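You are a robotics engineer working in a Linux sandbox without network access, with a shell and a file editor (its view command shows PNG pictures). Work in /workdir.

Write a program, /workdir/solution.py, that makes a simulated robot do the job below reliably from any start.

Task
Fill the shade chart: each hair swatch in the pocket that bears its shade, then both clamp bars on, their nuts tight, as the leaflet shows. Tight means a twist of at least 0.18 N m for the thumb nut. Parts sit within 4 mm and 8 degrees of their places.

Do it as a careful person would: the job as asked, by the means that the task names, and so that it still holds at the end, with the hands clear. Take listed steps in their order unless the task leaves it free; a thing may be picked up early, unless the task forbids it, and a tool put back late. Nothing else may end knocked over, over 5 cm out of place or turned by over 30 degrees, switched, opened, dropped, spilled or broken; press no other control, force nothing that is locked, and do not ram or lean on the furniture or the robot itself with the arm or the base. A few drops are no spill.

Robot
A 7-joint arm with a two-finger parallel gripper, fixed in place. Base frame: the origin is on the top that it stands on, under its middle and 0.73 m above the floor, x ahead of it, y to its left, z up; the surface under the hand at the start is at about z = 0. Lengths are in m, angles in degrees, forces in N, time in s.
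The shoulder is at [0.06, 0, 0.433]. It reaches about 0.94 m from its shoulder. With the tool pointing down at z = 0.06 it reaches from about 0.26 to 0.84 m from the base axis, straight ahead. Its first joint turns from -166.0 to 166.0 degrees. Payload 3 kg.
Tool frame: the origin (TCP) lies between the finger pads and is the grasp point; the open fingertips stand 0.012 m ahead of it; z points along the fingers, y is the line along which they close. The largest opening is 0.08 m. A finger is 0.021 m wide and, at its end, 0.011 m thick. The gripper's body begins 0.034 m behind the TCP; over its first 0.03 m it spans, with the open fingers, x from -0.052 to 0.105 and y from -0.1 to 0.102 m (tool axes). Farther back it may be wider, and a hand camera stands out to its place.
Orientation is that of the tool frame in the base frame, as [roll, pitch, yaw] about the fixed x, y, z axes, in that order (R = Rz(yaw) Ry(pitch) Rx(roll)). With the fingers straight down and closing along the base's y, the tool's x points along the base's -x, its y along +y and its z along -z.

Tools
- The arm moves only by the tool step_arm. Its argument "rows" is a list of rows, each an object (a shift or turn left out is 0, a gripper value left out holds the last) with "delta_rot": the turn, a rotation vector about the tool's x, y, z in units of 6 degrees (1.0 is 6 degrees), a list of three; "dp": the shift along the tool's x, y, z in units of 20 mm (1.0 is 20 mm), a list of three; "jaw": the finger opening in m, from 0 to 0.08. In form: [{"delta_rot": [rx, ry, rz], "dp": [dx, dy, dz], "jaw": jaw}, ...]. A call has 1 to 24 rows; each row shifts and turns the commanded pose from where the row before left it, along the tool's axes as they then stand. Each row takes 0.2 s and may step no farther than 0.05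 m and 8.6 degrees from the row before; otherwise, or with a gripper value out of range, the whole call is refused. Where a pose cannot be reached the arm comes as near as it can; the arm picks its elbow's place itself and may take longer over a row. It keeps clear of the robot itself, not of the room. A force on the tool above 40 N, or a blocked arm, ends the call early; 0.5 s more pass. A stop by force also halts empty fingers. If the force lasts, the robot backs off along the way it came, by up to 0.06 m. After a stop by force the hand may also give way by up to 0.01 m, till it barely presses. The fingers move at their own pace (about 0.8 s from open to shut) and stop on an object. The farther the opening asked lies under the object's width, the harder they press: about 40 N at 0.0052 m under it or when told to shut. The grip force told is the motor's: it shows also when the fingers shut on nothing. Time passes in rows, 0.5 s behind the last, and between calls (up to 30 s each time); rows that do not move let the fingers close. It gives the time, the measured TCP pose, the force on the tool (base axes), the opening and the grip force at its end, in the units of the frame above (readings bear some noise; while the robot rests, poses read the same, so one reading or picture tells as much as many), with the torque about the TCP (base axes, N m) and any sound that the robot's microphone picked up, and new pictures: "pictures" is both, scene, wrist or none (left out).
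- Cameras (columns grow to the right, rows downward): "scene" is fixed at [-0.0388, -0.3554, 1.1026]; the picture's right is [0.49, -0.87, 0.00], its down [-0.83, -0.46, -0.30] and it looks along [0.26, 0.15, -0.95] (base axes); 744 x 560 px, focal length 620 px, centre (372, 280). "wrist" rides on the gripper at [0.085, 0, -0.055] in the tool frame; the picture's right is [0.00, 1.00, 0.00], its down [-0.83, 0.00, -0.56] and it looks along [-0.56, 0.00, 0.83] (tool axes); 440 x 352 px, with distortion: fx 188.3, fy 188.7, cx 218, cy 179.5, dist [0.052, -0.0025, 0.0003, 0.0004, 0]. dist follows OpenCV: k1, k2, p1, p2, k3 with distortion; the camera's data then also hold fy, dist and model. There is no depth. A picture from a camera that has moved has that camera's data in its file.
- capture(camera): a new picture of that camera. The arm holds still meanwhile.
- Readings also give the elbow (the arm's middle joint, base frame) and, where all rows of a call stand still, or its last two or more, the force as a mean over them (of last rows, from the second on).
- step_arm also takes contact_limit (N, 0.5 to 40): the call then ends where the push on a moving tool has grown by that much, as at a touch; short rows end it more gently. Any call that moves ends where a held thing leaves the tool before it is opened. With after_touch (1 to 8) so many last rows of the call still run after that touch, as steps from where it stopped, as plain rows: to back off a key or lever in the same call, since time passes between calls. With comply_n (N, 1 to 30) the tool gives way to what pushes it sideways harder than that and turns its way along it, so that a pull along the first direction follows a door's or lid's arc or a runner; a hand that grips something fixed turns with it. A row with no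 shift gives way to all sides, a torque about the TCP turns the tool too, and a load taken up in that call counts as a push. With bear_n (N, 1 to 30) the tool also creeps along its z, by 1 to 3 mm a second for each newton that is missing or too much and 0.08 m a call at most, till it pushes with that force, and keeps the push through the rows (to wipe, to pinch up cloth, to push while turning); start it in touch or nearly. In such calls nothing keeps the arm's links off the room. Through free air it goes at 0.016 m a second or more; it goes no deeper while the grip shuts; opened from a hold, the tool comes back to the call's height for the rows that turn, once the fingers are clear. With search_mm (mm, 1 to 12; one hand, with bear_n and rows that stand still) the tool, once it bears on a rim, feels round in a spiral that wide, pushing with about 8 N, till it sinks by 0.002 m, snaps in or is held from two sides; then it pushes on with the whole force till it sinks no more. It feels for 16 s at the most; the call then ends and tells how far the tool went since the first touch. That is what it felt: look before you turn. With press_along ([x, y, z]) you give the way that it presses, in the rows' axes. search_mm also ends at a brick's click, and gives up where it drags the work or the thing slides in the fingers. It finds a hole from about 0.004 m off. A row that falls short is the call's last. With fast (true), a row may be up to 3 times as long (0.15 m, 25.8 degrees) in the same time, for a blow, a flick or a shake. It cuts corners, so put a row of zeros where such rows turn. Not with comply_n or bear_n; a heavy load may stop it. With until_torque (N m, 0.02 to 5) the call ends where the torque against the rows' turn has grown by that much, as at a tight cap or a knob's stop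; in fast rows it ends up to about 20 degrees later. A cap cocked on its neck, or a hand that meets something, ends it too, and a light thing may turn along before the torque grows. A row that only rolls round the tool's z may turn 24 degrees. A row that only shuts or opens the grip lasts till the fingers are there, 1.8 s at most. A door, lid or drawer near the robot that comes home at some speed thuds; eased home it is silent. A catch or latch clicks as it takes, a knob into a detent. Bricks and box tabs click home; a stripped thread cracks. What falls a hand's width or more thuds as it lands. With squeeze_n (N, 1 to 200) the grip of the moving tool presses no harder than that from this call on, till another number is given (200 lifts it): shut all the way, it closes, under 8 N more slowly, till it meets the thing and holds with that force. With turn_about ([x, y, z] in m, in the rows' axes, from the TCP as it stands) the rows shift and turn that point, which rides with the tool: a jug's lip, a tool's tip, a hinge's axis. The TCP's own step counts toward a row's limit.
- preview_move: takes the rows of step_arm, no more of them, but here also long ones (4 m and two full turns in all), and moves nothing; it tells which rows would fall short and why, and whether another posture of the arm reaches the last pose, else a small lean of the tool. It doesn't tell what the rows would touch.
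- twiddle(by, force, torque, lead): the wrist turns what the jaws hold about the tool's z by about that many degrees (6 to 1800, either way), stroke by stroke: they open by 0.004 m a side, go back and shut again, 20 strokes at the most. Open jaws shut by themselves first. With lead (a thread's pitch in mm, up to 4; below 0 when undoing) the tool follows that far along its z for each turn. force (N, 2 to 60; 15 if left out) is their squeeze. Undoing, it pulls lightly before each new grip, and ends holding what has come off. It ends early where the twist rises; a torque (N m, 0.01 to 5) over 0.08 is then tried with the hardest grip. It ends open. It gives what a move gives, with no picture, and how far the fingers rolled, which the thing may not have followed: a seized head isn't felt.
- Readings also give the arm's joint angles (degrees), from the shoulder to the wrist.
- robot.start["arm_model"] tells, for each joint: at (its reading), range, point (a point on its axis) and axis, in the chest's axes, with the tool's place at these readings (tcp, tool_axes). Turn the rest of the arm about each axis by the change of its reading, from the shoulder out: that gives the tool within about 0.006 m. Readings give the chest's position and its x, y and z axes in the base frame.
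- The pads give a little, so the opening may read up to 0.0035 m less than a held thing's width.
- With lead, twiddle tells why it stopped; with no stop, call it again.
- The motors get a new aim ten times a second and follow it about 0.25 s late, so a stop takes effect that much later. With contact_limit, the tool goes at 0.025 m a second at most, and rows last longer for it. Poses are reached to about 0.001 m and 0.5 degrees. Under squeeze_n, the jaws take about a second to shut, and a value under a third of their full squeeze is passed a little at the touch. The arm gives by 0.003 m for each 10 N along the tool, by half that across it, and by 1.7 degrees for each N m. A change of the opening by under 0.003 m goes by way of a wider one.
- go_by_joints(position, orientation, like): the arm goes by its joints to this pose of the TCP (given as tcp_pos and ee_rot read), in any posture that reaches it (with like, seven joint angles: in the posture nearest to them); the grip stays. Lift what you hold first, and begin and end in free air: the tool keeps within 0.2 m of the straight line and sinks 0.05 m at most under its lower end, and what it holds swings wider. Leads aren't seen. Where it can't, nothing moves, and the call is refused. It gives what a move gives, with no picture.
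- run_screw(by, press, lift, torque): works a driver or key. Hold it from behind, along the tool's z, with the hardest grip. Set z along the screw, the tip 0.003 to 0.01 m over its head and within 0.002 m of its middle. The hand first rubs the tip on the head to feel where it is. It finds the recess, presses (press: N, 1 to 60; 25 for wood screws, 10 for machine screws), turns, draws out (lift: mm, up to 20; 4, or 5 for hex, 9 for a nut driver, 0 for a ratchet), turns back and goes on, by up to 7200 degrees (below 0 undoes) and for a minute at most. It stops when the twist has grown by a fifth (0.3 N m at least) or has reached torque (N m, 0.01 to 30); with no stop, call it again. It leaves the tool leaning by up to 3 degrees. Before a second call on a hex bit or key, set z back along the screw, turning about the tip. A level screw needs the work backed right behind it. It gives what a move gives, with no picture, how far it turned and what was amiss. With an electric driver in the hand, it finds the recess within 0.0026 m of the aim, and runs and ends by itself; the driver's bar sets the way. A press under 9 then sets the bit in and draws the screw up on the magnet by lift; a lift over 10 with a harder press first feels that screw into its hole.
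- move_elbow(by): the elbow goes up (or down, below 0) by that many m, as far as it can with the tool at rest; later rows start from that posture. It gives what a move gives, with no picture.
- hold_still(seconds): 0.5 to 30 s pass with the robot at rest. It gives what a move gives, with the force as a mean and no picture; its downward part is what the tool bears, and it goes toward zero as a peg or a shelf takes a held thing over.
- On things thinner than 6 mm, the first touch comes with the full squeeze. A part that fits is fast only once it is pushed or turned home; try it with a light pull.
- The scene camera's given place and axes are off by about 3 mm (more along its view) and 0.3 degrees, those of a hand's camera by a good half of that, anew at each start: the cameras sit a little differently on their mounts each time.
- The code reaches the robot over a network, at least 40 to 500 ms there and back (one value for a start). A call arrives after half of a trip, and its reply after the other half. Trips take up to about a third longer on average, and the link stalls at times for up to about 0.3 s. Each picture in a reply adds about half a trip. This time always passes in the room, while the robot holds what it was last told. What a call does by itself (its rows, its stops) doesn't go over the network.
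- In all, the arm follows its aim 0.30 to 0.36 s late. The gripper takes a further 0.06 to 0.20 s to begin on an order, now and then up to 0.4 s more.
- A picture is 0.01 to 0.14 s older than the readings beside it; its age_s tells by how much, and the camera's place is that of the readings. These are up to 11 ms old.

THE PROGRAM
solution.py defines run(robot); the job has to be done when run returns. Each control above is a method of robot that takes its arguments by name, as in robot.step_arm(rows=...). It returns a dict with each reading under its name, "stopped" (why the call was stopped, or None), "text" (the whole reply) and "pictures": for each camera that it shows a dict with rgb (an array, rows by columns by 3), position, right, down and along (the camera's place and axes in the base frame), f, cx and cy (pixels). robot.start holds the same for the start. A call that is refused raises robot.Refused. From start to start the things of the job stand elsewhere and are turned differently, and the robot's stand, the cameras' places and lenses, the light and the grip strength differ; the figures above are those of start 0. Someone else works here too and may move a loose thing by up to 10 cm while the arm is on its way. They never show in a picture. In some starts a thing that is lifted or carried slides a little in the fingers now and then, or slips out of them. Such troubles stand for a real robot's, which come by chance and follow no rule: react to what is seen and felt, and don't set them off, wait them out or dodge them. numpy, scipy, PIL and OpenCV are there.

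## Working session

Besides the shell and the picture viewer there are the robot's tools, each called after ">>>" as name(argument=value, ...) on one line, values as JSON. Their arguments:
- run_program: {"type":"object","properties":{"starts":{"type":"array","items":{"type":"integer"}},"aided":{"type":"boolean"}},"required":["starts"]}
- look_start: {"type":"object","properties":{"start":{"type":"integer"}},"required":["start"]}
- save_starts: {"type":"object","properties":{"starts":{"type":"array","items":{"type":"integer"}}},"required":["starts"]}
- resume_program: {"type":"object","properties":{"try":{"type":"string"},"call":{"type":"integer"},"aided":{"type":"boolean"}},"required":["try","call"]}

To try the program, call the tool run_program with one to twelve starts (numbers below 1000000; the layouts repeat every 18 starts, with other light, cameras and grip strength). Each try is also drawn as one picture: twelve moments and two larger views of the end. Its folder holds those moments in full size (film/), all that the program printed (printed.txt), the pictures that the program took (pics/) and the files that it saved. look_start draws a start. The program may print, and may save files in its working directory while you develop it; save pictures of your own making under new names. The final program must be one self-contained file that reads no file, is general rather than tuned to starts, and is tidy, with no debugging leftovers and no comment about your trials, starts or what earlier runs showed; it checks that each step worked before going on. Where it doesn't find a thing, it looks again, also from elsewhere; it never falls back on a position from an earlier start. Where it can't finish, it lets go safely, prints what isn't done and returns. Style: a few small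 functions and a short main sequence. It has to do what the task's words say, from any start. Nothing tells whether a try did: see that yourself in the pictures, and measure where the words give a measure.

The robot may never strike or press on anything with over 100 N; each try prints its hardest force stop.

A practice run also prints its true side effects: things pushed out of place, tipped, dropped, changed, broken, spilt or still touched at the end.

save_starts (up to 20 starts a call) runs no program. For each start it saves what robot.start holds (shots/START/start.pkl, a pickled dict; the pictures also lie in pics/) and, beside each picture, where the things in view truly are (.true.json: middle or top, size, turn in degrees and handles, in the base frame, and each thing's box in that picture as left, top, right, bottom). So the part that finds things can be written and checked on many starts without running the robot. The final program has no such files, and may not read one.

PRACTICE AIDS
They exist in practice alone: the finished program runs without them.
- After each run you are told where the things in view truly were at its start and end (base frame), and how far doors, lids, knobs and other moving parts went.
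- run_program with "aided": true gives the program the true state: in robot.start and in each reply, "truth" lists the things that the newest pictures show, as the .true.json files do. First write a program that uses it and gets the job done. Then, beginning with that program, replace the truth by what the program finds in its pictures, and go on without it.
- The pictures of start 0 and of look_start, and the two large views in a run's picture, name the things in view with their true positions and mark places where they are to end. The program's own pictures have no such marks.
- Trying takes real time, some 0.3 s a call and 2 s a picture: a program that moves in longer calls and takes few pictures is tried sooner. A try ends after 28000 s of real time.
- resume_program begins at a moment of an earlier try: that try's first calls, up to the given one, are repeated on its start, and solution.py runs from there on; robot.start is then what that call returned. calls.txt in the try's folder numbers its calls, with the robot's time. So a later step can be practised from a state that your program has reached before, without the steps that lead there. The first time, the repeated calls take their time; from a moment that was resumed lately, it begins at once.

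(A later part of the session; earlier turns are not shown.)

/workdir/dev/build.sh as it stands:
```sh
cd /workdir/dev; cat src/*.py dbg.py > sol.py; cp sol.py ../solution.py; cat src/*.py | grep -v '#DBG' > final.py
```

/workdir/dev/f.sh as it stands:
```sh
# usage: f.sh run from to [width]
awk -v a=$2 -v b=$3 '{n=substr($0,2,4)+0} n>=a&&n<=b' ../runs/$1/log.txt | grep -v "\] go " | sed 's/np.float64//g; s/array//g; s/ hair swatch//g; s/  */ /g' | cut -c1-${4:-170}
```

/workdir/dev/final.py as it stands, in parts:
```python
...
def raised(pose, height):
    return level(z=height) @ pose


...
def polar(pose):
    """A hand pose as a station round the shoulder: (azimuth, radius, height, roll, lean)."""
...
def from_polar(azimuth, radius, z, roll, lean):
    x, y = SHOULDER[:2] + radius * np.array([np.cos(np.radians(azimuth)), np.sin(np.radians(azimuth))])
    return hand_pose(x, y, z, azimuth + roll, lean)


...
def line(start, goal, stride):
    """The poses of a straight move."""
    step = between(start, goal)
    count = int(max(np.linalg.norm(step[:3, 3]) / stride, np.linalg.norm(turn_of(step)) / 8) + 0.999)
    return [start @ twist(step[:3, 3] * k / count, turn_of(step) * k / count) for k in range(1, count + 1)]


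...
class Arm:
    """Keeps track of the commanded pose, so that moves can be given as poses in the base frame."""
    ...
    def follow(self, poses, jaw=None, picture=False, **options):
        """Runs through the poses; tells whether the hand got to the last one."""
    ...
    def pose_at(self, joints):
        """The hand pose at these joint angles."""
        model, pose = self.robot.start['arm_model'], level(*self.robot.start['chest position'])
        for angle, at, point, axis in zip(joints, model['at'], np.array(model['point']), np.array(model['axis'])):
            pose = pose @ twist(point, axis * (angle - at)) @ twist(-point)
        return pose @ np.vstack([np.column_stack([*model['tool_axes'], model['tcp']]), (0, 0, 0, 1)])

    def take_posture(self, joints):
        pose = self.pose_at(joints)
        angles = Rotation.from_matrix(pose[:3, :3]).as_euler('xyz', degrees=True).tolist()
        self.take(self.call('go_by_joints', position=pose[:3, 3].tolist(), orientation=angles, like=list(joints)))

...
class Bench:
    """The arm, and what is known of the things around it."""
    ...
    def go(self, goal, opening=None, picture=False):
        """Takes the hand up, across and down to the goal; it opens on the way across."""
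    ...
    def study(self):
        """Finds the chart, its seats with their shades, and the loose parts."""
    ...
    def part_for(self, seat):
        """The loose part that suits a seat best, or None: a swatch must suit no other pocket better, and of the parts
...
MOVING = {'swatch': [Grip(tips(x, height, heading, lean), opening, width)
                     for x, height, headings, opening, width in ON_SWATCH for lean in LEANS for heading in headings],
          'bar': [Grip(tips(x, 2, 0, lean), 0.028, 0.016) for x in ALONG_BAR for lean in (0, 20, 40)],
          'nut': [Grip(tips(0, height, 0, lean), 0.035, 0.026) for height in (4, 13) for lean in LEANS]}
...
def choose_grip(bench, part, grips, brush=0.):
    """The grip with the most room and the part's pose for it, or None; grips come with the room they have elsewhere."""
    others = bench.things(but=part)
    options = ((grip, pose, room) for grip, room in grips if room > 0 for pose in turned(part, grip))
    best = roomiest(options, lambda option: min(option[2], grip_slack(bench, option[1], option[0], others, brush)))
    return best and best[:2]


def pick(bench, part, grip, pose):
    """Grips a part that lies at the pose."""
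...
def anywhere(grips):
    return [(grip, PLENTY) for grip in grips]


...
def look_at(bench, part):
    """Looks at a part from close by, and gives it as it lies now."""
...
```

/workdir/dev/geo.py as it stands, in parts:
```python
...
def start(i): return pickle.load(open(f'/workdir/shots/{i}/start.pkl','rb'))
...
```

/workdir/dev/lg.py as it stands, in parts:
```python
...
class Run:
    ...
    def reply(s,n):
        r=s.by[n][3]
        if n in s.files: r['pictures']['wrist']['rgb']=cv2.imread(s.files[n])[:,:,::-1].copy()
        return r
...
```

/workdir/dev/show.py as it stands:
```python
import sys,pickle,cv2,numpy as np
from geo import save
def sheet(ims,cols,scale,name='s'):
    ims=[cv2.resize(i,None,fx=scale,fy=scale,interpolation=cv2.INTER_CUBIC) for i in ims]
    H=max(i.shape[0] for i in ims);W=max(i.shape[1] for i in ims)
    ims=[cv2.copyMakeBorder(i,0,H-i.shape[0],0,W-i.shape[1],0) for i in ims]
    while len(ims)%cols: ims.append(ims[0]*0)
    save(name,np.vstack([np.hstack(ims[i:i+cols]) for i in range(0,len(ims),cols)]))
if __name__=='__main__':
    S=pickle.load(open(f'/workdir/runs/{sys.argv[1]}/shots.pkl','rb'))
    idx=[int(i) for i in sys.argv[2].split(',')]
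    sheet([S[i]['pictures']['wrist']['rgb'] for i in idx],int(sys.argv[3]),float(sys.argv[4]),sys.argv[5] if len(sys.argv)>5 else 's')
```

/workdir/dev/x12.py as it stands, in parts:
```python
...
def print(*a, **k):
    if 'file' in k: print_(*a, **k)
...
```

>>> run_program(starts=[119,106,60,118], aided=false)

```text
start 119: the program ran to its end; ended at 1088 s after 452 calls; force stops 0; side effects: none; picture: runs/041_start119/film.png
truly, at the start (base frame, m): black hair swatch middle [0.393, 0.2, 0.009], turned -102.0 degrees; brown hair swatch middle [0.38, -0.321, 0.009], turned -127.0 degrees; gold hair swatch middle [0.205, 0.353, 0.009], turned -88.0 degrees; grey hair swatch middle [0.316, -0.451, 0.009], turned -102.0 degrees; orange hair swatch middle [0.511, 0.294, 0.009], turned -98.0 degrees; pink hair swatch middle [0.3, 0.259, 0.009], turned -124.0 degrees; purple hair swatch middle [0.289, -0.251, 0.009], turned -101.0 degrees; blue hair swatch middle [0.468, 0.391, 0.009], turned -128.0 degrees; teal hair swatch middle [0.359, 0.386, 0.009], turned -78.0 degrees; green hair swatch middle [0.188, -0.37, 0.009], turned -81.0 degrees; clamp bar middle [0.345, 0.177, 0.006], turned -9.0 degrees; clamp bar middle [0.258, -0.213, 0.006], turned -12.0 degrees; thumb nut middle [0.515, 0.193, 0.009], turned -96.0 degrees; thumb nut middle [0.363, -0.389, 0.009], turned -81.0 degrees; leaflet middle [0.59, -0.069, 0.133], turned -102.0 degrees
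truly, at the end (base frame, m): black hair swatch middle [0.353, 0.086, 0.019], turned -102.0 degrees; brown hair swatch middle [0.346, 0.048, 0.019], turned -100.0 degrees; gold hair swatch middle [0.34, 0.011, 0.019], turned -101.0 degrees; cream hair swatch middle [0.326, -0.064, 0.019], turned -101.0 degrees; grey hair swatch middle [0.319, -0.103, 0.019], turned -98.0 degrees; orange hair swatch middle [0.312, -0.138, 0.019], turned -102.0 degrees; red hair swatch middle [0.25, 0.104, 0.019], turned -101.0 degrees; pink hair swatch middle [0.243, 0.067, 0.019], turned -101.0 degrees; purple hair swatch middle [0.236, 0.029, 0.019], turned -99.0 degrees; blue hair swatch middle [0.222, -0.047, 0.019], turned -98.0 degrees; teal hair swatch middle [0.215, -0.083, 0.019], turned -99.0 degrees; green hair swatch middle [0.209, -0.121, 0.019], turned -100.0 degrees; clamp bar middle [0.36, -0.032, 0.035], turned 80.0 degrees; clamp bar middle [0.256, -0.013, 0.035], turned 80.0 degrees; thumb nut middle [0.36, -0.032, 0.05], turned 138.0 degrees; thumb nut middle [0.257, -0.013, 0.05], turned -36.0 degrees
swatch 7: it has slipped out of the fingers
swatch 9: the fingers closed to 0 mm
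The chart is filled, both bars are on and both nuts are tight.

start 106: the program ran to its end; ended at 1141 s after 481 calls; force stops 0; side effects: none; picture: runs/041_start106/film.png
truly, at the start (base frame, m): black hair swatch middle [0.237, 0.416, 0.009], turned -49.0 degrees; brown hair swatch middle [0.498, -0.017, 0.009], turned -84.0 degrees; gold hair swatch middle [-0.081, 0.296, 0.009], turned -60.0 degrees; cream hair swatch middle [0.308, -0.164, 0.009], turned -26.0 degrees; grey hair swatch middle [0.608, -0.143, 0.009], turned -33.0 degrees; orange hair swatch middle [0.099, 0.421, 0.009], turned -47.0 degrees; red hair swatch middle [0.429, -0.267, 0.009], turned -82.0 degrees; pink hair swatch middle [0.032, 0.293, 0.009], turned -64.0 degrees; purple hair swatch middle [0.526, -0.106, 0.009], turned -56.0 degrees; blue hair swatch middle [0.093, 0.532, 0.009], turned -66.0 degrees; teal hair swatch middle [-0.026, 0.44, 0.009], turned -27.0 degrees; green hair swatch middle [0.4, -0.197, 0.009], turned -80.0 degrees; clamp bar middle [0.169, 0.338, 0.006], turned 35.0 degrees; clamp bar middle [0.417, -0.021, 0.006], turned 35.0 degrees; thumb nut middle [0.215, 0.487, 0.009], turned -76.0 degrees; thumb nut middle [0.59, -0.022, 0.009], turned -18.0 degrees
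truly, at the end (base frame, m): black hair swatch middle [0.239, 0.261, 0.019], turned -56.0 degrees; brown hair swatch middle [0.261, 0.229, 0.019], turned -56.0 degrees; gold hair swatch middle [0.283, 0.198, 0.019], turned -55.0 degrees; cream hair swatch middle [0.326, 0.135, 0.019], turned -55.0 degrees; grey hair swatch middle [0.348, 0.103, 0.019], turned -53.0 degrees; orange hair swatch middle [0.369, 0.073, 0.019], turned -56.0 degrees; red hair swatch middle [0.153, 0.201, 0.019], turned -56.0 degrees; pink hair swatch middle [0.175, 0.168, 0.019], turned -54.0 degrees; purple hair swatch middle [0.196, 0.139, 0.019], turned -58.0 degrees; blue hair swatch middle [0.24, 0.074, 0.019], turned -54.0 degrees; teal hair swatch middle [0.262, 0.044, 0.019], turned -54.0 degrees; green hair swatch middle [0.283, 0.012, 0.019], turned -54.0 degrees; clamp bar middle [0.327, 0.182, 0.035], turned -55.0 degrees; clamp bar middle [0.241, 0.122, 0.035], turned -55.0 degrees; thumb nut middle [0.327, 0.182, 0.05], turned -174.0 degrees; thumb nut middle [0.241, 0.122, 0.05], turned -6.0 degrees
swatch 12: the fingers closed to 0 mm
near bar: it does not lie where it was seen
The chart is filled, both bars are on and both nuts are tight.

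start 60: the program ran to its end; ended at 1033 s after 452 calls; force stops 0; side effects: none; picture: runs/041_start60/film.png
truly, at the start (base frame, m): black hair swatch middle [0.48, 0.224, 0.009], turned -125.0 degrees; brown hair swatch middle [0.292, -0.278, 0.009], turned -126.0 degrees; cream hair swatch middle [0.151, -0.249, 0.009], turned -133.0 degrees; grey hair swatch middle [0.407, -0.438, 0.009], turned -102.0 degrees; orange hair swatch middle [0.397, 0.269, 0.009], turned -89.0 degrees; red hair swatch middle [0.2, -0.446, 0.009], turned -133.0 degrees; pink hair swatch middle [0.282, 0.258, 0.009], turned -86.0 degrees; purple hair swatch middle [0.259, -0.394, 0.009], turned -87.0 degrees; blue hair swatch middle [0.486, 0.304, 0.009], turned -117.0 degrees; teal hair swatch middle [0.155, 0.369, 0.009], turned -98.0 degrees; green hair swatch middle [0.034, -0.305, 0.009], turned -57.0 degrees; clamp bar middle [0.349, 0.181, 0.006], turned -2.0 degrees; clamp bar middle [0.28, -0.239, 0.006], turned -10.0 degrees; thumb nut middle [0.554, 0.259, 0.009], turned -77.0 degrees; thumb nut middle [0.371, -0.347, 0.009], turned -67.0 degrees; leaflet middle [0.593, -0.075, 0.133], turned -100.0 degrees
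truly, at the end (base frame, m): black hair swatch middle [0.353, 0.085, 0.019], turned -100.0 degrees; brown hair swatch middle [0.346, 0.049, 0.019], turned -102.0 degrees; gold hair swatch middle [0.34, 0.01, 0.019], turned -100.0 degrees; cream hair swatch middle [0.326, -0.065, 0.019], turned -100.0 degrees; grey hair swatch middle [0.319, -0.102, 0.019], turned -100.0 degrees; orange hair swatch middle [0.312, -0.139, 0.019], turned -101.0 degrees; red hair swatch middle [0.25, 0.103, 0.019], turned -99.0 degrees; pink hair swatch middle [0.243, 0.066, 0.019], turned -99.0 degrees; purple hair swatch middle [0.236, 0.028, 0.019], turned -99.0 degrees; blue hair swatch middle [0.222, -0.045, 0.019], turned -100.0 degrees; teal hair swatch middle [0.216, -0.083, 0.019], turned -101.0 degrees; green hair swatch middle [0.209, -0.119, 0.019], turned -102.0 degrees; clamp bar middle [0.359, -0.031, 0.035], turned 80.0 degrees; clamp bar middle [0.256, -0.013, 0.035], turned 80.0 degrees; thumb nut middle [0.257, -0.013, 0.05], turned -139.0 degrees; thumb nut middle [0.36, -0.032, 0.05], turned -58.0 degrees
swatch 8: the fingers met something on the way down
The chart is filled, both bars are on and both nuts are tight.

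start 118: the program ran to its end; ended at 1184 s after 590 calls; force stops 0; side effects: none; picture: runs/041_start118/film.png
truly, at the start (base frame, m): black hair swatch middle [0.458, 0.123, 0.009], turned -106.0 degrees; brown hair swatch middle [0.318, -0.363, 0.009], turned -94.0 degrees; cream hair swatch middle [0.093, -0.331, 0.009], turned -69.0 degrees; grey hair swatch middle [0.293, -0.517, 0.009], turned -122.0 degrees; orange hair swatch middle [0.478, 0.246, 0.009], turned -92.0 degrees; red hair swatch middle [0.16, -0.484, 0.009], turned -97.0 degrees; pink hair swatch middle [0.311, 0.193, 0.009], turned -121.0 degrees; purple hair swatch middle [0.231, -0.332, 0.009], turned -115.0 degrees; blue hair swatch middle [0.412, 0.288, 0.009], turned -98.0 degrees; teal hair swatch middle [0.146, 0.293, 0.009], turned -116.0 degrees; green hair swatch middle [0.177, -0.414, 0.009], turned -92.0 degrees; clamp bar middle [0.358, 0.119, 0.006], turned -10.0 degrees; clamp bar middle [0.279, -0.31, 0.006], turned -10.0 degrees; thumb nut middle [0.518, 0.16, 0.009], turned -107.0 degrees; thumb nut middle [0.396, -0.426, 0.009], turned -97.0 degrees
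truly, at the end (base frame, m): black hair swatch middle [0.353, 0.015, 0.019], turned -101.0 degrees; brown hair swatch middle [0.347, -0.022, 0.019], turned -102.0 degrees; gold hair swatch middle [0.339, -0.062, 0.019], turned -98.0 degrees; cream hair swatch middle [0.326, -0.136, 0.019], turned -98.0 degrees; grey hair swatch middle [0.319, -0.174, 0.019], turned -98.0 degrees; orange hair swatch middle [0.312, -0.21, 0.019], turned -99.0 degrees; red hair swatch middle [0.25, 0.033, 0.019], turned -99.0 degrees; pink hair swatch middle [0.243, -0.004, 0.019], turned -99.0 degrees; purple hair swatch middle [0.236, -0.042, 0.019], turned -99.0 degrees; blue hair swatch middle [0.223, -0.116, 0.019], turned -101.0 degrees; teal hair swatch middle [0.216, -0.153, 0.019], turned -101.0 degrees; green hair swatch middle [0.209, -0.191, 0.019], turned -100.0 degrees; clamp bar middle [0.257, -0.085, 0.035], turned -100.0 degrees; clamp bar middle [0.36, -0.103, 0.035], turned -101.0 degrees; thumb nut middle [0.36, -0.103, 0.05], turned 149.0 degrees; thumb nut middle [0.257, -0.084, 0.05], turned -81.0 degrees
swatch 11: the arm did not get there (a joint is at its end)
swatch 11: there is no room to get there
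near nut: it has slipped out of the fingers
The chart is filled, both bars are on and both nuts are tight.
```

```bash
cd /workdir/dev; grep "SETBACK\|UNWIND\|PREVIEW\|=====" ../runs/041_start118/log.txt | sed 's/np.float64//g; s/  */ /g' | cut -c1-190 | awk '{k=$4 $5 $6; if(k!=p||c<2){print; c=(k==p)?c+1:0}; p=k}' | head -60; grep -c UNWIND ../runs/041_start118/log.txt; grep "lowered\|felt" ../runs/041_*/log.txt | awk '{print}' | sed 's/.*\] \(lowered\|felt\)/\1/' | cut -c1-60 | awk '{printf "%s | ", $0; if(NR%3==0) print ""}'
```

```text
[ 27 47.0] ===== swatch 1
[ 55 109.7] ===== swatch 2
[ 71 139.3] ===== swatch 3
[ 105 207.8] ===== swatch 4
[ 136 265.2] ===== swatch 5
[ 154 296.7] ===== swatch 6
[ 171 330.6] ===== swatch 7
[ 188 362.5] ===== swatch 8
[ 202 387.7] ===== swatch 9
[ 217 416.9] ===== swatch 10
[ 234 448.9] ===== swatch 11
[ 249 496.6] SETBACK swatch 11 the arm did not get there (a joint is at its end)
[ 250 496.6] PREVIEW would fall short: row 15 (row 15: joint 6, 7 at its end (1 is at the shoulder); short by 0.003 m and 16.0 degrees; another posture of the arm reaches the last pose)
[ 251 496.6] PREVIEW would fall short: row 15, 16, 17 (row 15: joint 6, 7 at its end (1 is at the shoulder); short by 0.006 m and 11.0 degrees; another posture of the arm reaches the last po
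[ 252 496.6] PREVIEW would fall short: row 16 (row 16: joint 6, 7 at its end (1 is at the shoulder); short by 0.003 m and 16.0 degrees; another posture of the arm reaches the last pose)
[ 257 496.6] UNWIND [ 78.8 32.1 -13.5 139.1 -144.7 -12.1 -30.3] [(73.31144029353065), -8, 0, 152, 0, 36, 0]
[ 258 496.6] UNWIND [ 78.8 32.1 -13.5 139.1 -144.7 -12.1 -30.3] [(73.31144029353065), -8, 0, 152, 0, 36, -70]
[ 259 496.6] UNWIND [ 78.8 32.1 -13.5 139.1 -144.7 -12.1 -30.3] [(73.31144029353065), -8, 0, 152, 0, 36, -140]
[ 318 496.6] PREVIEW would fall short: row 15 (row 15: joint 6, 7 at its end (1 is at the shoulder); short by 0.003 m and 16.0 degrees; another posture of the arm reaches the last pose)
[ 319 496.6] PREVIEW would fall short: row 15, 16, 17 (row 15: joint 6, 7 at its end (1 is at the shoulder); short by 0.006 m and 11.0 degrees; another posture of the arm reaches the last po
[ 320 496.6] PREVIEW would fall short: row 16 (row 16: joint 6, 7 at its end (1 is at the shoulder); short by 0.003 m and 16.0 degrees; another posture of the arm reaches the last pose)
[ 325 496.6] SETBACK in recover swatch 11 there is no room to get there
[ 326 496.6] PREVIEW would fall short: row 17 (row 17: joint 6, 7 at its end (1 is at the shoulder); short by 0.013 m and 16.0 degrees; another posture of the arm reaches the last pose)
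[ 357 580.8] ===== swatch 12
[ 373 623.1] ===== swatch 11
[ 402 675.4] ===== far bar
[ 418 710.8] ===== near bar
[ 435 743.3] ===== far nut
[ 495 923.1] ===== near nut
[ 507 945.7] SETBACK near nut it has slipped out of the fingers
[ 519 963.0] ===== near nut
60
lowered [ 0.44  0.58 -0.4 ] [-1.4, -1.0, 5.6] | lowered [ 0.43 -0.09  0.2 ] [-1.5, -1.2, 4.5] | lowered [0.72 0.31 0.2 ] [-1.9, -0.3, 4.9] | 
lowered [ 0.21 -0.41  0.2 ] [-0.6, -0.6, 6.5] | lowered [ 0.56 -0.11 -0.1 ] [-1.0, 1.8, 6.1] | lowered [ 0.66  0.09 -0.2 ] [-0.3, -0.4, 2.8] | 
lowered [ 0.19  0.13 -0.2 ] [-0.9, -0.6, 6.1] | lowered [ 0.44 -0.34 -0.1 ] [-0.2, 2.0, 3.7] | lowered [ 0.62 -0.   -0.6 ] [-0.3, -0.6, 7.8] | 
lowered [ 0.19 -0.08  0.  ] [0.8, 0.3, 0.9] | lowered [ 0.51  0.24 -0.  ] [-1.0, -0.7, 7.1] | lowered [ 0.25 -0.07  0.1 ] [-1.2, 2.0, 6.5] | 
lowered [ 0.43 -0.49 -0.6 ] [0.7, 0.4, 1.2] | lowered [ 0.44 -0.62 -0.4 ] [0.6, 0.4, -0.5] | lowered [-0.13  0.09  5.8 ] [-0.9, -0.2, 1.0] | 
lowered [-0.12 -0.21  6.  ] [-0.2, 0.1, -0.4] | lowered [ 0.1  0.1 -0.3] [-0.4, -0.2, 3.1] | lowered [ 0.69  0.31 -0.4 ] [-0.6, -0.2, 4.0] | 
lowered [0.35 0.29 0.1 ] [-0.5, 0.8, 7.5] | lowered [-0.23  0.33  0.1 ] [-1.2, 2.2, 6.2] | lowered [ 0.47 -0.02 -0.2 ] [-1.5, 0.9, 7.9] | 
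lowered [ 0.37 -0.26 -0.2 ] [-1.8, 0.9, 5.7] | lowered [ 0.15  0.15 -0.2 ] [0.4, -0.6, 5.9] | lowered [0.14 0.4  0.1 ] [-0.9, -0.3, 0.2] | 
lowered [-0.25  0.52  0.1 ] [1.4, -2.9, 6.0] | lowered [ 0.48 -0.04 -0.  ] [-2.0, -0.2, 5.4] | lowered [ 0.41  0.42 -0.1 ] [-0.8, 0.5, 6.8] | 
lowered [ 0.37 -0.14 -0.2 ] [-1.5, 1.1, 6.8] | lowered [ 0.13  0.21 -0.6 ] [-0.6, 0.8, 3.3] | lowered [ 0.7  -0.73 -0.3 ] [0.2, -0.2, 0.2] | 
lowered [ 0.32 -0.11  5.8 ] [0.3, -0.3, 0.6] | lowered [-0.02  0.11  5.9 ] [-0.7, 0.5, -0.1] | lowered [ 0.76 -0.23  3.7 ] [-0.1, 0.0, -0.3] | 
felt [ 0.8  -0.43 -0.  ] stopped in row 4: it sank and bears | lowered [ 1.17 -0.47  7.5 ] [-0.7, 0.3, 2.1] | felt [ 0.37 -0.01  1.6 ] stopped in row 4: it sank and bears | 
lowered [ 0.46  0.36 -0.1 ] [-1.2, 0.5, 6.8] | lowered [ 0.45  0.03 -0.2 ] [-2.5, 0.0, 7.0] | lowered [ 0.97  0.2  -0.5 ] [-1.1, -0.2, 6.4] | 
lowered [ 0.15 -0.25  0.  ] [1.4, 0.7, 5.6] | lowered [ 0.6  -0.25  0.  ] [-1.5, -0.7, 8.2] | lowered [ 0.29  0.34 -0.1 ] [0.4, -0.4, 0.1] | 
lowered [ 0.39 -0.07 -0.3 ] [2.2, -0.4, 5.8] | lowered [ 0.42 -0.08  3.5 ] [1.1, 1.3, -0.7] | felt [ 2.26 -0.66 -0.1 ] None | 
lowered [-0.04 -0.18 -0.3 ] [0.7, 0.4, 7.2] | lowered [ 0.28  0.1  -0.  ] [0.5, 0.4, 1.1] | lowered [-0.09  0.56  0.5 ] [-0.7, 0.0, 1.0] | 
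lowered [-0.24  0.14  0.2 ] [-0.2, 0.6, 0.9] | lowered [0.31 0.1  6.  ] [-0.4, 0.4, -0.3] | lowered [0.07 0.21 5.8 ] [-0.9, 1.0, 0.7] | 
lowered [ 0.53  0.04 -0.2 ] [2.6, 1.5, 9.2] | lowered [-0.28  0.56  0.1 ] [-1.7, -1.3, 7.2] | lowered [0.44 0.51 0.  ] [-2.6, -0.2, 4.5] | 
lowered [ 0.32  0.04 -0.2 ] [-1.0, -0.7, 6.4] | lowered [-0.81  1.09  4.7 ] [-0.5, -0.2, -0.3] | felt [ 2.19 -0.29 -0.9 ] stopped in row 4: it sank and bears | 
lowered [ 0.07  0.19 -0.1 ] [2.8, 0.6, 1.6] | lowered [-0.33 -0.18  0.2 ] [1.7, 2.9, 2.6] | lowered [0.83 1.52 5.7 ] [-0.2, 0.5, -0.4] | 
felt [ 0.29 -0.   -0.3 ] stopped in row 4: it sank and bears | lowered [-0.56  0.1  -0.  ] [-0.3, -0.2, 0.1] | lowered [ 0.63 -0.27 -0.3 ] [-1.4, 1.2, 1.1] | 
lowered [-0.54  2.13  6.  ] [0.3, -0.1, 0.0] | felt [0.61 0.31 0.  ] stopped in row 4: it sank and bears ag | lowered [ 2.43 -1.14  6.1 ] [0.5, 0.1, 0.0] | 
felt [ 0.03 -0.26 -0.3 ] stopped in row 4: it sank and bears | lowered [-0.7  0.8 -0.7] [1.3, -0.2, 0.8] | lowered [-0.61 -0.27 -0.8 ] [0.6, -0.5, -1.3] | 
lowered [-0.18  0.31  5.8 ] [2.2, 2.3, -0.3] | lowered [-0.2  -0.09  5.8 ] [0.3, -0.4, 0.4] | 
```

```bash
cd /workdir/dev; python lg.py 041_start118 calls 236 345 | cut -c1-260; python - <<'E'
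from lg import *
R=Run('041_start118')
for n,name,k,c in R.log:
    if 236<=n<=345 and name!='preview_move': print(n,name,c['joint angles'],c['elbow'])
E
sh f.sh 041_start118 234 249; cat > x13.py <<'E'


def run(robot):
    arm = Arm(robot)
    print([m for m in robot.start['arm_model']['range']])
    arm.follow(line(arm.aim, raised(arm.aim, 0.1), 0.03), 0)
    for J in ([78.8, 32.1, -13.5, 139.1, -144.7, -12.1, -30.3], [31., 42.1, -8.3, 143.8, -126.1, -30.3, -15.8]):
        for mid in ([J[0], 0, 0, 130, 0, 40, 0], [J[0], 0, J[2], 130, J[4], J[5], J[6]], [J[0], J[1] - 12, *J[2:]], J):
            try: arm.take_posture(mid)
            except Setback as e: print('to', mid, e)
        print('at', arm.reply['joint angles'], arm.reply['tcp_pos'], arm.reply['ee_rot'])
        az = polar(arm.pose)[0]
        for T in ([az, -8, 0, 152, 0, 36, 0], [az, -22, 0, 156, 0, 46, -140], [az+20, -25, 0, 145, 0, 60, 60], [J[0], J[1] - 25, *J[2:]], [az, -8, 0, 152, 0, 36, 0]):
            now = np.array(arm.reply['joint angles'])
            P = np.array([arm.pose_at(s)[:3, 3] for s in np.linspace(now, T, 30)])
            d = P[-1] - P[0]; d /= np.linalg.norm(d); dev = np.linalg.norm(np.cross(P - P[0], d), axis=1).max()
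            try: arm.take_posture(T); print('ok', np.round(T), 'dev', round(dev, 3), 'sink', round(min(P[0, 2], P[-1, 2]) - P[:, 2].min(), 3), arm.reply['joint angles'])
            except Setback as e: print('no', np.round(T), 'dev', round(dev, 3), 'sink', round(min(P[0, 2], P[-1, 2]) - P[:, 2].min(), 3), str(e)[25:330])
E
cat final.py x13.py > ../solution.py
```

```text
236 453.5 step_arm 17 {'pictures': 'wrist'} [0.2053, 0.2606, 0.1013] [-179.9, -15.0, 152.2] [0.2, 0.0, -0.1] [0.0, 0.01, -0.01] 0.0207 0.2  []
237 455.3 move_elbow 0 {'by': 0.15} [0.2055, 0.2606, 0.1013] [-180.0, -15.1, 152.1] [0.5, -0.5, 0.3] [-0.04, 0.0, -0.01] 0.0207 0.1  ['out of reach, approached as far as the arm can: row 1']
239 463.9 step_arm 24 {} [0.1992, 0.3546, 0.0912] [-179.8, -6.0, -43.3] [-1.1, -0.4, -0.3] [-0.01, 0.01, -0.01] 0.0794 0.1  []
240 468.6 step_arm 20 {} [0.1446, 0.2914, 0.0331] [-179.8, -0.2, 67.5] [0.1, 1.0, 0.9] [0.0, -0.02, 0.01] 0.0794 0.0  []
241 469.8 step_arm 2 {} [0.1446, 0.2915, 0.0332] [-179.8, -0.2, 67.4] [-1.0, -1.0, -0.2] [-0.01, 0.0, -0.01] 0.0794 0.0  []
242 471.0 step_arm 2 {} [0.1456, 0.2915, 0.0335] [-179.8, -0.2, 67.5] [0.6, -0.1, 0.9] [0.02, -0.01, 0.02] 0.0794 0.1  []
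243 473.2 step_arm 7 {'contact_limit': 5} [0.1456, 0.2917, 0.016] [-179.8, -0.2, 67.4] [0.0, -0.6, 0.3] [-0.03, -0.02, 0.0] 0.0794 0.1  []
244 475.3 step_arm 2 {'squeeze_n': 200, 'pictures': 'wrist'} [0.1456, 0.2917, 0.016] [-179.8, -0.2, 67.4] [-1.3, -0.7, 1.5] [-0.02, 0.02, -0.02] 0.0689 34.9  ['mean force: [0.0, 0.21, 0.17]']
246 486.4 step_arm 24 {} [0.2061, 0.3549, 0.0885] [-179.8, 0.2, -72.8] [0.9, 0.0, 0.1] [0.02, 0.0, -0.03] 0.0689 34.8  []
247 489.2 step_arm 18 {} [0.1989, 0.2903, 0.0871] [179.4, 0.4, -146.6] [-0.4, 0.2, 0.4] [-0.02, 0.0, -0.02] 0.0689 34.8  ['out of reach, approached as far as the arm can: row 10 (row 10: joint 6, 7 at its end (1 is at the shoulder); short by 0.004 m and 6.0 de
248 494.8 step_arm 24 {} [0.1664, 0.3226, 0.0889] [179.8, 0.1, 22.7] [-0.7, 0.5, -0.6] [0.01, 0.0, 0.02] 0.0689 34.8  []
249 496.6 step_arm 5 {} [0.1485, 0.2952, 0.0893] [179.8, 0.3, 62.9] [-1.6, 0.4, 0.4] [-0.02, -0.01, 0.0] 0.0689 35.5  []
328 532.5 step_arm 24 {} [0.2044, 0.2787, 0.0872] [179.9, -0.4, -100.0] [0.1, -0.2, -0.1] [0.0, 0.02, 0.01] 0.0688 35.4  []
329 536.5 step_arm 16 {} [0.2225, 0.2535, 0.0409] [-179.6, -0.2, 179.8] [0.4, -0.2, -1.0] [0.04, 0.0, 0.0] 0.0688 34.8  []
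330 540.1 step_arm 17 {'contact_limit': 3} [0.2228, 0.2533, 0.0164] [-179.6, -0.2, 179.9] [-0.4, -0.2, -0.5] [0.02, 0.02, 0.0] 0.0688 34.9 stopped in row 15: the force on the tool changed by as much  []
331 541.7 step_arm 2 {} [0.2228, 0.2533, 0.0163] [-179.6, -0.3, 179.9] [-0.7, 0.1, 0.1] [-0.03, -0.01, 0.01] 0.073 0.0  ['mean force: [0.07, 0.01, 0.2]']
333 546.4 step_arm 18 {'pictures': 'wrist'} [0.1333, 0.4141, 0.3095] [-180.0, -24.8, -100.2] [-0.1, 0.2, -0.2] [0.02, -0.01, -0.01] 0.073 0.0  []
335 549.2 step_arm 9 {'pictures': 'wrist'} [0.3418, 0.3111, 0.3093] [179.9, -25.1, -132.1] [0.5, 0.0, 0.3] [-0.02, 0.02, -0.01] 0.073 0.1  []
337 552.0 step_arm 9 {'pictures': 'wrist'} [0.4635, 0.1144, 0.3089] [179.9, -25.2, -164.1] [0.7, 0.2, 0.7] [-0.02, 0.01, 0.01] 0.073 0.1  []
339 554.8 step_arm 9 {'pictures': 'wrist'} [0.4623, -0.117, 0.3094] [-179.9, -25.3, 163.7] [0.0, 0.2, 0.1] [0.02, 0.0, 0.02] 0.073 0.0  []
341 557.6 step_arm 9 {'pictures': 'wrist'} [0.3378, -0.3126, 0.31] [179.9, -25.0, 132.0] [0.5, -0.6, -0.2] [-0.01, -0.03, 0.05] 0.073 0.0  []
343 560.4 step_arm 9 {'pictures': 'wrist'} [0.1301, -0.4132, 0.3105] [-179.8, -24.8, 99.8] [-0.6, 0.7, 0.0] [-0.01, 0.01, -0.02] 0.073 0.1  []
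345 562.8 step_arm 7 {'pictures': 'wrist'} [-0.0029, -0.3441, 0.3109] [-180.0, -25.1, 79.6] [0.5, 0.0, 0.6] [0.0, -0.01, -0.03] 0.073 0.1  []
236 step_arm [13.8, 25.9, 40.8, 165.9, 28.7, -3.8, 51.2] [0.2367, 0.0988, 0.6914]
237 move_elbow [25.7, 23.9, 36.8, 160.6, 66.2, 1.1, 21.8] [0.2081, 0.1238, 0.6963]
239 step_arm [68.7, 25.6, -4.6, 151.1, -37.0, 6.4, -35.4] [0.1442, 0.196, 0.6833]
240 step_arm [55.4, 39.3, 3.4, 141.9, -122.4, 2.4, -67.0] [0.2067, 0.2194, 0.6262]
241 step_arm [55.4, 39.3, 3.4, 141.9, -122.4, 2.3, -67.0] [0.2067, 0.2194, 0.6262]
242 step_arm [55.3, 39.3, 3.4, 141.8, -122.4, 2.3, -67.0] [0.2052, 0.2176, 0.6241]
243 step_arm [52.8, 42.8, 5.7, 139.8, -124.8, 4.5, -65.5] [0.2193, 0.2235, 0.6066]
244 step_arm [52.8, 42.8, 5.7, 139.8, -124.8, 4.5, -65.5] [0.2193, 0.2235, 0.6066]
246 step_arm [93.9, 43.1, -36.5, 129.3, -117.8, -27.3, 79.0] [0.0909, 0.2677, 0.6197]
247 step_arm [104.1, 44.9, -49.5, 148.5, -86.7, -32.8, 117.5] [0.0606, 0.2679, 0.6191]
248 step_arm [80.9, 35.0, -16.5, 133.0, -144.7, -16.2, 10.3] [0.1205, 0.2389, 0.6488]
249 step_arm [78.8, 32.1, -13.5, 139.1, -144.7, -12.1, -30.3] [0.1246, 0.2298, 0.6561]
328 step_arm [91.1, 37.2, -40.1, 148.8, -93.4, -22.9, 70.8] [0.105, 0.2416, 0.6464]
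329 step_arm [75.0, 40.5, -25.6, 156.4, -51.3, -21.1, 104.3] [0.164, 0.2447, 0.6253]
330 step_arm [71.5, 44.7, -19.7, 155.6, -38.2, -22.6, 93.2] [0.1766, 0.257, 0.6065]
331 step_arm [71.5, 44.7, -19.7, 155.6, -38.2, -22.6, 93.2] [0.1766, 0.257, 0.6065]
333 step_arm [6.0, 9.2, 74.8, 132.0, -8.2, 70.9, 7.2] [0.1234, 0.0864, 0.7386]
335 step_arm [-10.7, 4.9, 58.9, 132.0, -3.8, 70.7, 3.2] [0.1383, 0.0576, 0.7444]
337 step_arm [-25.2, 3.5, 41.2, 132.1, -2.1, 70.5, 1.7] [0.1557, 0.014, 0.7443]
339 step_arm [-39.1, 2.8, 23.1, 132.0, -1.1, 70.7, 1.0] [0.1497, -0.0323, 0.7473]
341 step_arm [-53.6, 2.2, 5.2, 132.4, -0.2, 70.4, -0.2] [0.1222, -0.073, 0.7504]
343 step_arm [-67.8, 2.2, -12.5, 132.4, 0.2, 70.3, -0.3] [0.0789, -0.0935, 0.7458]
345 step_arm [-81.9, -9.1, -18.5, 145.2, -2.7, 68.6, 2.4] [0.0367, -0.027, 0.7568]
[ 234 448.9] sits 0.8014 0.8014
[ 234 448.9] ===== swatch 11
[ 237 455.3] seen swatch [170.93 280.73] -22.5 0.9875 None
[ 237 455.3] move swatch 11 True
[ 244 475.3] gripped 0.0689
[ 249 496.6] SETBACK swatch 11 the arm did not get there (a joint is at its end)
```

>>> run_program(starts=[118], aided=true)

```text
start 118: the program ran to its end; ended at 71 s after 19 calls; force stops 0; side effects: none; picture: runs/042_start118/film.png
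truly, at the start (base frame, m): black hair swatch middle [0.458, 0.123, 0.009], turned -106.0 degrees; brown hair swatch middle [0.318, -0.363, 0.009], turned -94.0 degrees; cream hair swatch middle [0.093, -0.331, 0.009], turned -69.0 degrees; grey hair swatch middle [0.293, -0.517, 0.009], turned -122.0 degrees; orange hair swatch middle [0.478, 0.246, 0.009], turned -92.0 degrees; red hair swatch middle [0.16, -0.484, 0.009], turned -97.0 degrees; pink hair swatch middle [0.311, 0.193, 0.009], turned -121.0 degrees; purple hair swatch middle [0.231, -0.332, 0.009], turned -115.0 degrees; blue hair swatch middle [0.412, 0.288, 0.009], turned -98.0 degrees; teal hair swatch middle [0.146, 0.293, 0.009], turned -116.0 degrees; green hair swatch middle [0.177, -0.414, 0.009], turned -92.0 degrees; clamp bar middle [0.358, 0.119, 0.006], turned -10.0 degrees; clamp bar middle [0.279, -0.31, 0.006], turned -10.0 degrees; thumb nut middle [0.518, 0.16, 0.009], turned -107.0 degrees; thumb nut middle [0.396, -0.426, 0.009], turned -97.0 degrees
truly, at the end (base frame, m): black hair swatch middle [0.458, 0.123, 0.009], turned -106.0 degrees; brown hair swatch middle [0.318, -0.363, 0.009], turned -94.0 degrees; cream hair swatch middle [0.093, -0.331, 0.009], turned -69.0 degrees; grey hair swatch middle [0.293, -0.517, 0.009], turned -122.0 degrees; orange hair swatch middle [0.478, 0.246, 0.009], turned -92.0 degrees; red hair swatch middle [0.16, -0.484, 0.009], turned -97.0 degrees; pink hair swatch middle [0.311, 0.193, 0.009], turned -121.0 degrees; purple hair swatch middle [0.231, -0.332, 0.009], turned -115.0 degrees; blue hair swatch middle [0.412, 0.288, 0.009], turned -98.0 degrees; teal hair swatch middle [0.146, 0.293, 0.009], turned -116.0 degrees;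 green hair swatch middle [0.177, -0.414, 0.009], turned -92.0 degrees; clamp bar middle [0.358, 0.119, 0.006], turned -10.0 degrees; clamp bar middle [0.279, -0.31, 0.006], turned -10.0 degrees; thumb nut middle [0.518, 0.16, 0.009], turned -107.0 degrees; thumb nut middle [0.396, -0.426, 0.009], turned -97.0 degrees
[[-164.0, 164.0], [-99.0, 99.0], [-164.0, 164.0], [6.0, 174.0], [-164.0, 164.0], [-33.0, 179.0], [-209.0, 119.0]]
at [77.8, 32.0, -11.7, 138.6, -148.6, -11.8, -25.8] [0.1478, 0.2951, 0.0894] [179.9, 0.2, 62.8]
ok [ 73.  -8.   0. 152.   0.  36.   0.] dev 0.087 sink 0.0 [73.6, -8.0, -0.1, 151.9, -0.2, 36.1, 0.2]
ok [  73.  -22.    0.  156.    0.   46. -140.] dev 0.002 sink 0.0 [73.1, -22.1, 0.4, 156.1, 0.3, 45.8, -139.9]
ok [ 93. -25.   0. 145.   0.  60.  60.] dev 0.009 sink 0.0 [90.1, -25.1, 3.3, 145.0, 1.4, 59.9, 59.0]
ok [  79.    7.  -14.  139. -145.  -12.  -30.] dev 0.144 sink 0.0 [79.8, 7.3, -13.9, 138.6, -146.9, -12.4, -27.7]
ok [ 73.  -8.   0. 152.   0.  36.   0.] dev 0.092 sink 0.0 [75.5, -8.1, -2.0, 152.1, -1.0, 35.9, 0.9]
at [30.6, 41.9, -8.0, 144.0, -126.2, -30.0, -15.8] [0.192, 0.1857, 0.0879] [-179.8, 29.9, -15.6]
ok [ 55.  -8.   0. 152.   0.  36.   0.] dev 0.116 sink 0.001 [50.6, -8.1, 4.1, 152.1, 1.0, 35.9, -0.8]
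ok [  55.  -22.    0.  156.    0.   46. -140.] dev 0.002 sink 0.0 [55.7, -22.0, -1.1, 156.0, -0.3, 46.1, -139.6]
ok [ 75. -25.   0. 145.   0.  60.  60.] dev 0.009 sink 0.0 [73.9, -25.1, 0.6, 145.1, 0.2, 59.8, 59.9]
ok [  31.   17.   -8.  144. -126.  -30.  -16.] dev 0.177 sink 0.0 [30.6, 17.0, -7.8, 143.9, -126.3, -30.2, -15.7]
ok [ 55.  -8.   0. 152.   0.  36.   0.] dev 0.099 sink 0.0 [52.0, -8.0, 2.8, 151.9, 0.6, 36.1, -0.3]
```

```bash
cd /workdir/dev; cat > x13.py <<'E'


def run(robot):
    bench = Bench(robot); arm = bench.arm
    bench.study()
    seat = bench.empty[4]
    part = look_at(bench, bench.part_for(seat))
    pick(bench, part, *choose_grip(bench, part, anywhere(MOVING['swatch'][10:12])))
    bench.go(from_polar(0, 0.38, 0.33, 0, 0))
    for J in ([78.8, 32.1, -13.5, 139.1, -144.7, -12.1, -30.3], [31., 42.1, -8.3, 143.8, -126.1, -30.3, -15.8]):
        for mid in ([J[0], 0, 0, 130, 0, 40, 0], [J[0], 0, J[2], 130, J[4] / 2, J[5], J[6]], [J[0], 0, J[2], 130, J[4], J[5], J[6]], [J[0], J[1] - 12, *J[2:]], J):
            try: arm.take_posture(mid)
            except Setback as e: print('to', mid, str(e)[25:330])
        print('at', arm.reply['joint angles'], arm.reply['tcp_pos'], arm.reply['ee_rot'], arm.gap)
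        az = polar(arm.pose)[0]
        for T in ([az, -8, 0, 152, 0, 36, 0], [az, -22, 0, 156, 0, 46, -140], [J[0], J[1] - 25, *J[2:]], [az, -8, 0, 152, 0, 36, 0]):
            try: arm.take_posture(T); print('ok', np.round(T), arm.reply['joint angles'], arm.gap)
            except Setback as e: print('no', np.round(T), str(e)[25:400])
E
cat final.py x13.py > ../solution.py
```

```text
(no output)
```

>>> run_program(starts=[118], aided=true)

```text
start 118: the program ran to its end; ended at 110 s after 56 calls; force stops 0; side effects: sc grey is still touched; picture: runs/043_start118/film.png
truly, at the start (base frame, m): black hair swatch middle [0.458, 0.123, 0.009], turned -106.0 degrees; brown hair swatch middle [0.318, -0.363, 0.009], turned -94.0 degrees; cream hair swatch middle [0.093, -0.331, 0.009], turned -69.0 degrees; grey hair swatch middle [0.293, -0.517, 0.009], turned -122.0 degrees; orange hair swatch middle [0.478, 0.246, 0.009], turned -92.0 degrees; red hair swatch middle [0.16, -0.484, 0.009], turned -97.0 degrees; pink hair swatch middle [0.311, 0.193, 0.009], turned -121.0 degrees; purple hair swatch middle [0.231, -0.332, 0.009], turned -115.0 degrees; blue hair swatch middle [0.412, 0.288, 0.009], turned -98.0 degrees; teal hair swatch middle [0.146, 0.293, 0.009], turned -116.0 degrees; green hair swatch middle [0.177, -0.414, 0.009], turned -92.0 degrees; clamp bar middle [0.358, 0.119, 0.006], turned -10.0 degrees; clamp bar middle [0.279, -0.31, 0.006], turned -10.0 degrees; thumb nut middle [0.518, 0.16, 0.009], turned -107.0 degrees; thumb nut middle [0.396, -0.426, 0.009], turned -97.0 degrees
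truly, at the end (base frame, m): black hair swatch middle [0.458, 0.123, 0.009], turned -106.0 degrees; brown hair swatch middle [0.318, -0.363, 0.009], turned -94.0 degrees; cream hair swatch middle [0.093, -0.331, 0.009], turned -69.0 degrees; grey hair swatch middle [0.417, 0.215, 0.282], turned -145.0 degrees; orange hair swatch middle [0.478, 0.246, 0.009], turned -92.0 degrees; red hair swatch middle [0.16, -0.484, 0.009], turned -97.0 degrees; pink hair swatch middle [0.311, 0.193, 0.009], turned -121.0 degrees; purple hair swatch middle [0.231, -0.332, 0.009], turned -115.0 degrees; blue hair swatch middle [0.412, 0.288, 0.009], turned -98.0 degrees; teal hair swatch middle [0.146, 0.293, 0.009], turned -116.0 degrees; green hair swatch middle [0.177, -0.414, 0.009], turned -92.0 degrees; clamp bar middle [0.358, 0.119, 0.006], turned -10.0 degrees; clamp bar middle [0.279, -0.31, 0.006], turned -10.0 degrees; thumb nut middle [0.518, 0.16, 0.009], turned -107.0 degrees; thumb nut middle [0.396, -0.426, 0.009], turned -97.0 degrees; leaflet middle [0.593, -0.145, 0.133], turned -100.0 degrees
to [78.8, 0, -13.5, 130, -72.35, -12.1, -30.3]  it found no way there; nothing moved
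to [78.8, 0, -13.5, 130, -144.7, -12.1, -30.3]  it found no way there; nothing moved
to [78.8, 20.1, -13.5, 139.1, -144.7, -12.1, -30.3]  it found no way there; nothing moved
to [78.8, 32.1, -13.5, 139.1, -144.7, -12.1, -30.3]  it found no way there; nothing moved
at [67.0, 0.0, 11.8, 130.1, 0.2, 39.8, -0.1] [0.1671, 0.5422, 0.3768] [179.8, 10.2, -101.2] 0.0691
ok [ 79.  -8.   0. 152.   0.  36.   0.] [76.7, -8.0, 2.2, 152.0, 0.4, 36.2, -0.2] 0.0691
ok [  79.  -22.    0.  156.    0.   46. -140.] [79.2, -22.0, -0.3, 156.1, -0.4, 46.0, -139.3] 0.0691
no [  79.    7.  -14.  139. -145.  -12.  -30.]  it found no way there; nothing moved
ok [ 79.  -8.   0. 152.   0.  36.   0.] [79.1, -7.9, -0.2, 151.8, 0.0, 36.3, -0.3] 0.0691
to [31.0, 0, -8.3, 130, -63.05, -30.3, -15.8]  it found no way there; nothing moved
to [31.0, 0, -8.3, 130, -126.1, -30.3, -15.8]  it found no way there; nothing moved
to [31.0, 30.1, -8.3, 143.8, -126.1, -30.3, -15.8]  it found no way there; nothing moved
to [31.0, 42.1, -8.3, 143.8, -126.1, -30.3, -15.8]  it found no way there; nothing moved
at [40.0, -0.1, -9.0, 130.2, 0.0, 39.8, 0.1] [0.533, 0.2842, 0.3769] [-180.0, 10.1, -149.1] 0.0691
ok [ 31.  -8.   0. 152.   0.  36.   0.] [31.2, -8.1, -0.1, 152.1, 0.2, 36.1, -0.1] 0.0691
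ok [  31.  -22.    0.  156.    0.   46. -140.] [32.0, -21.9, -1.1, 156.0, -0.5, 45.9, -139.6] 0.0691
no [  31.   17.   -8.  144. -126.  -30.  -16.]  it found no way there; nothing moved
ok [ 31.  -8.   0. 152.   0.  36.   0.] [25.7, -8.0, 5.4, 151.9, 1.5, 36.1, -1.3] 0.0691
```

```bash
cd /workdir/dev; sh build.sh; rm -rf src_041; cp -r src src_041; cat sol.py x12.py > ../solution.py
```

```text
(no output)
```

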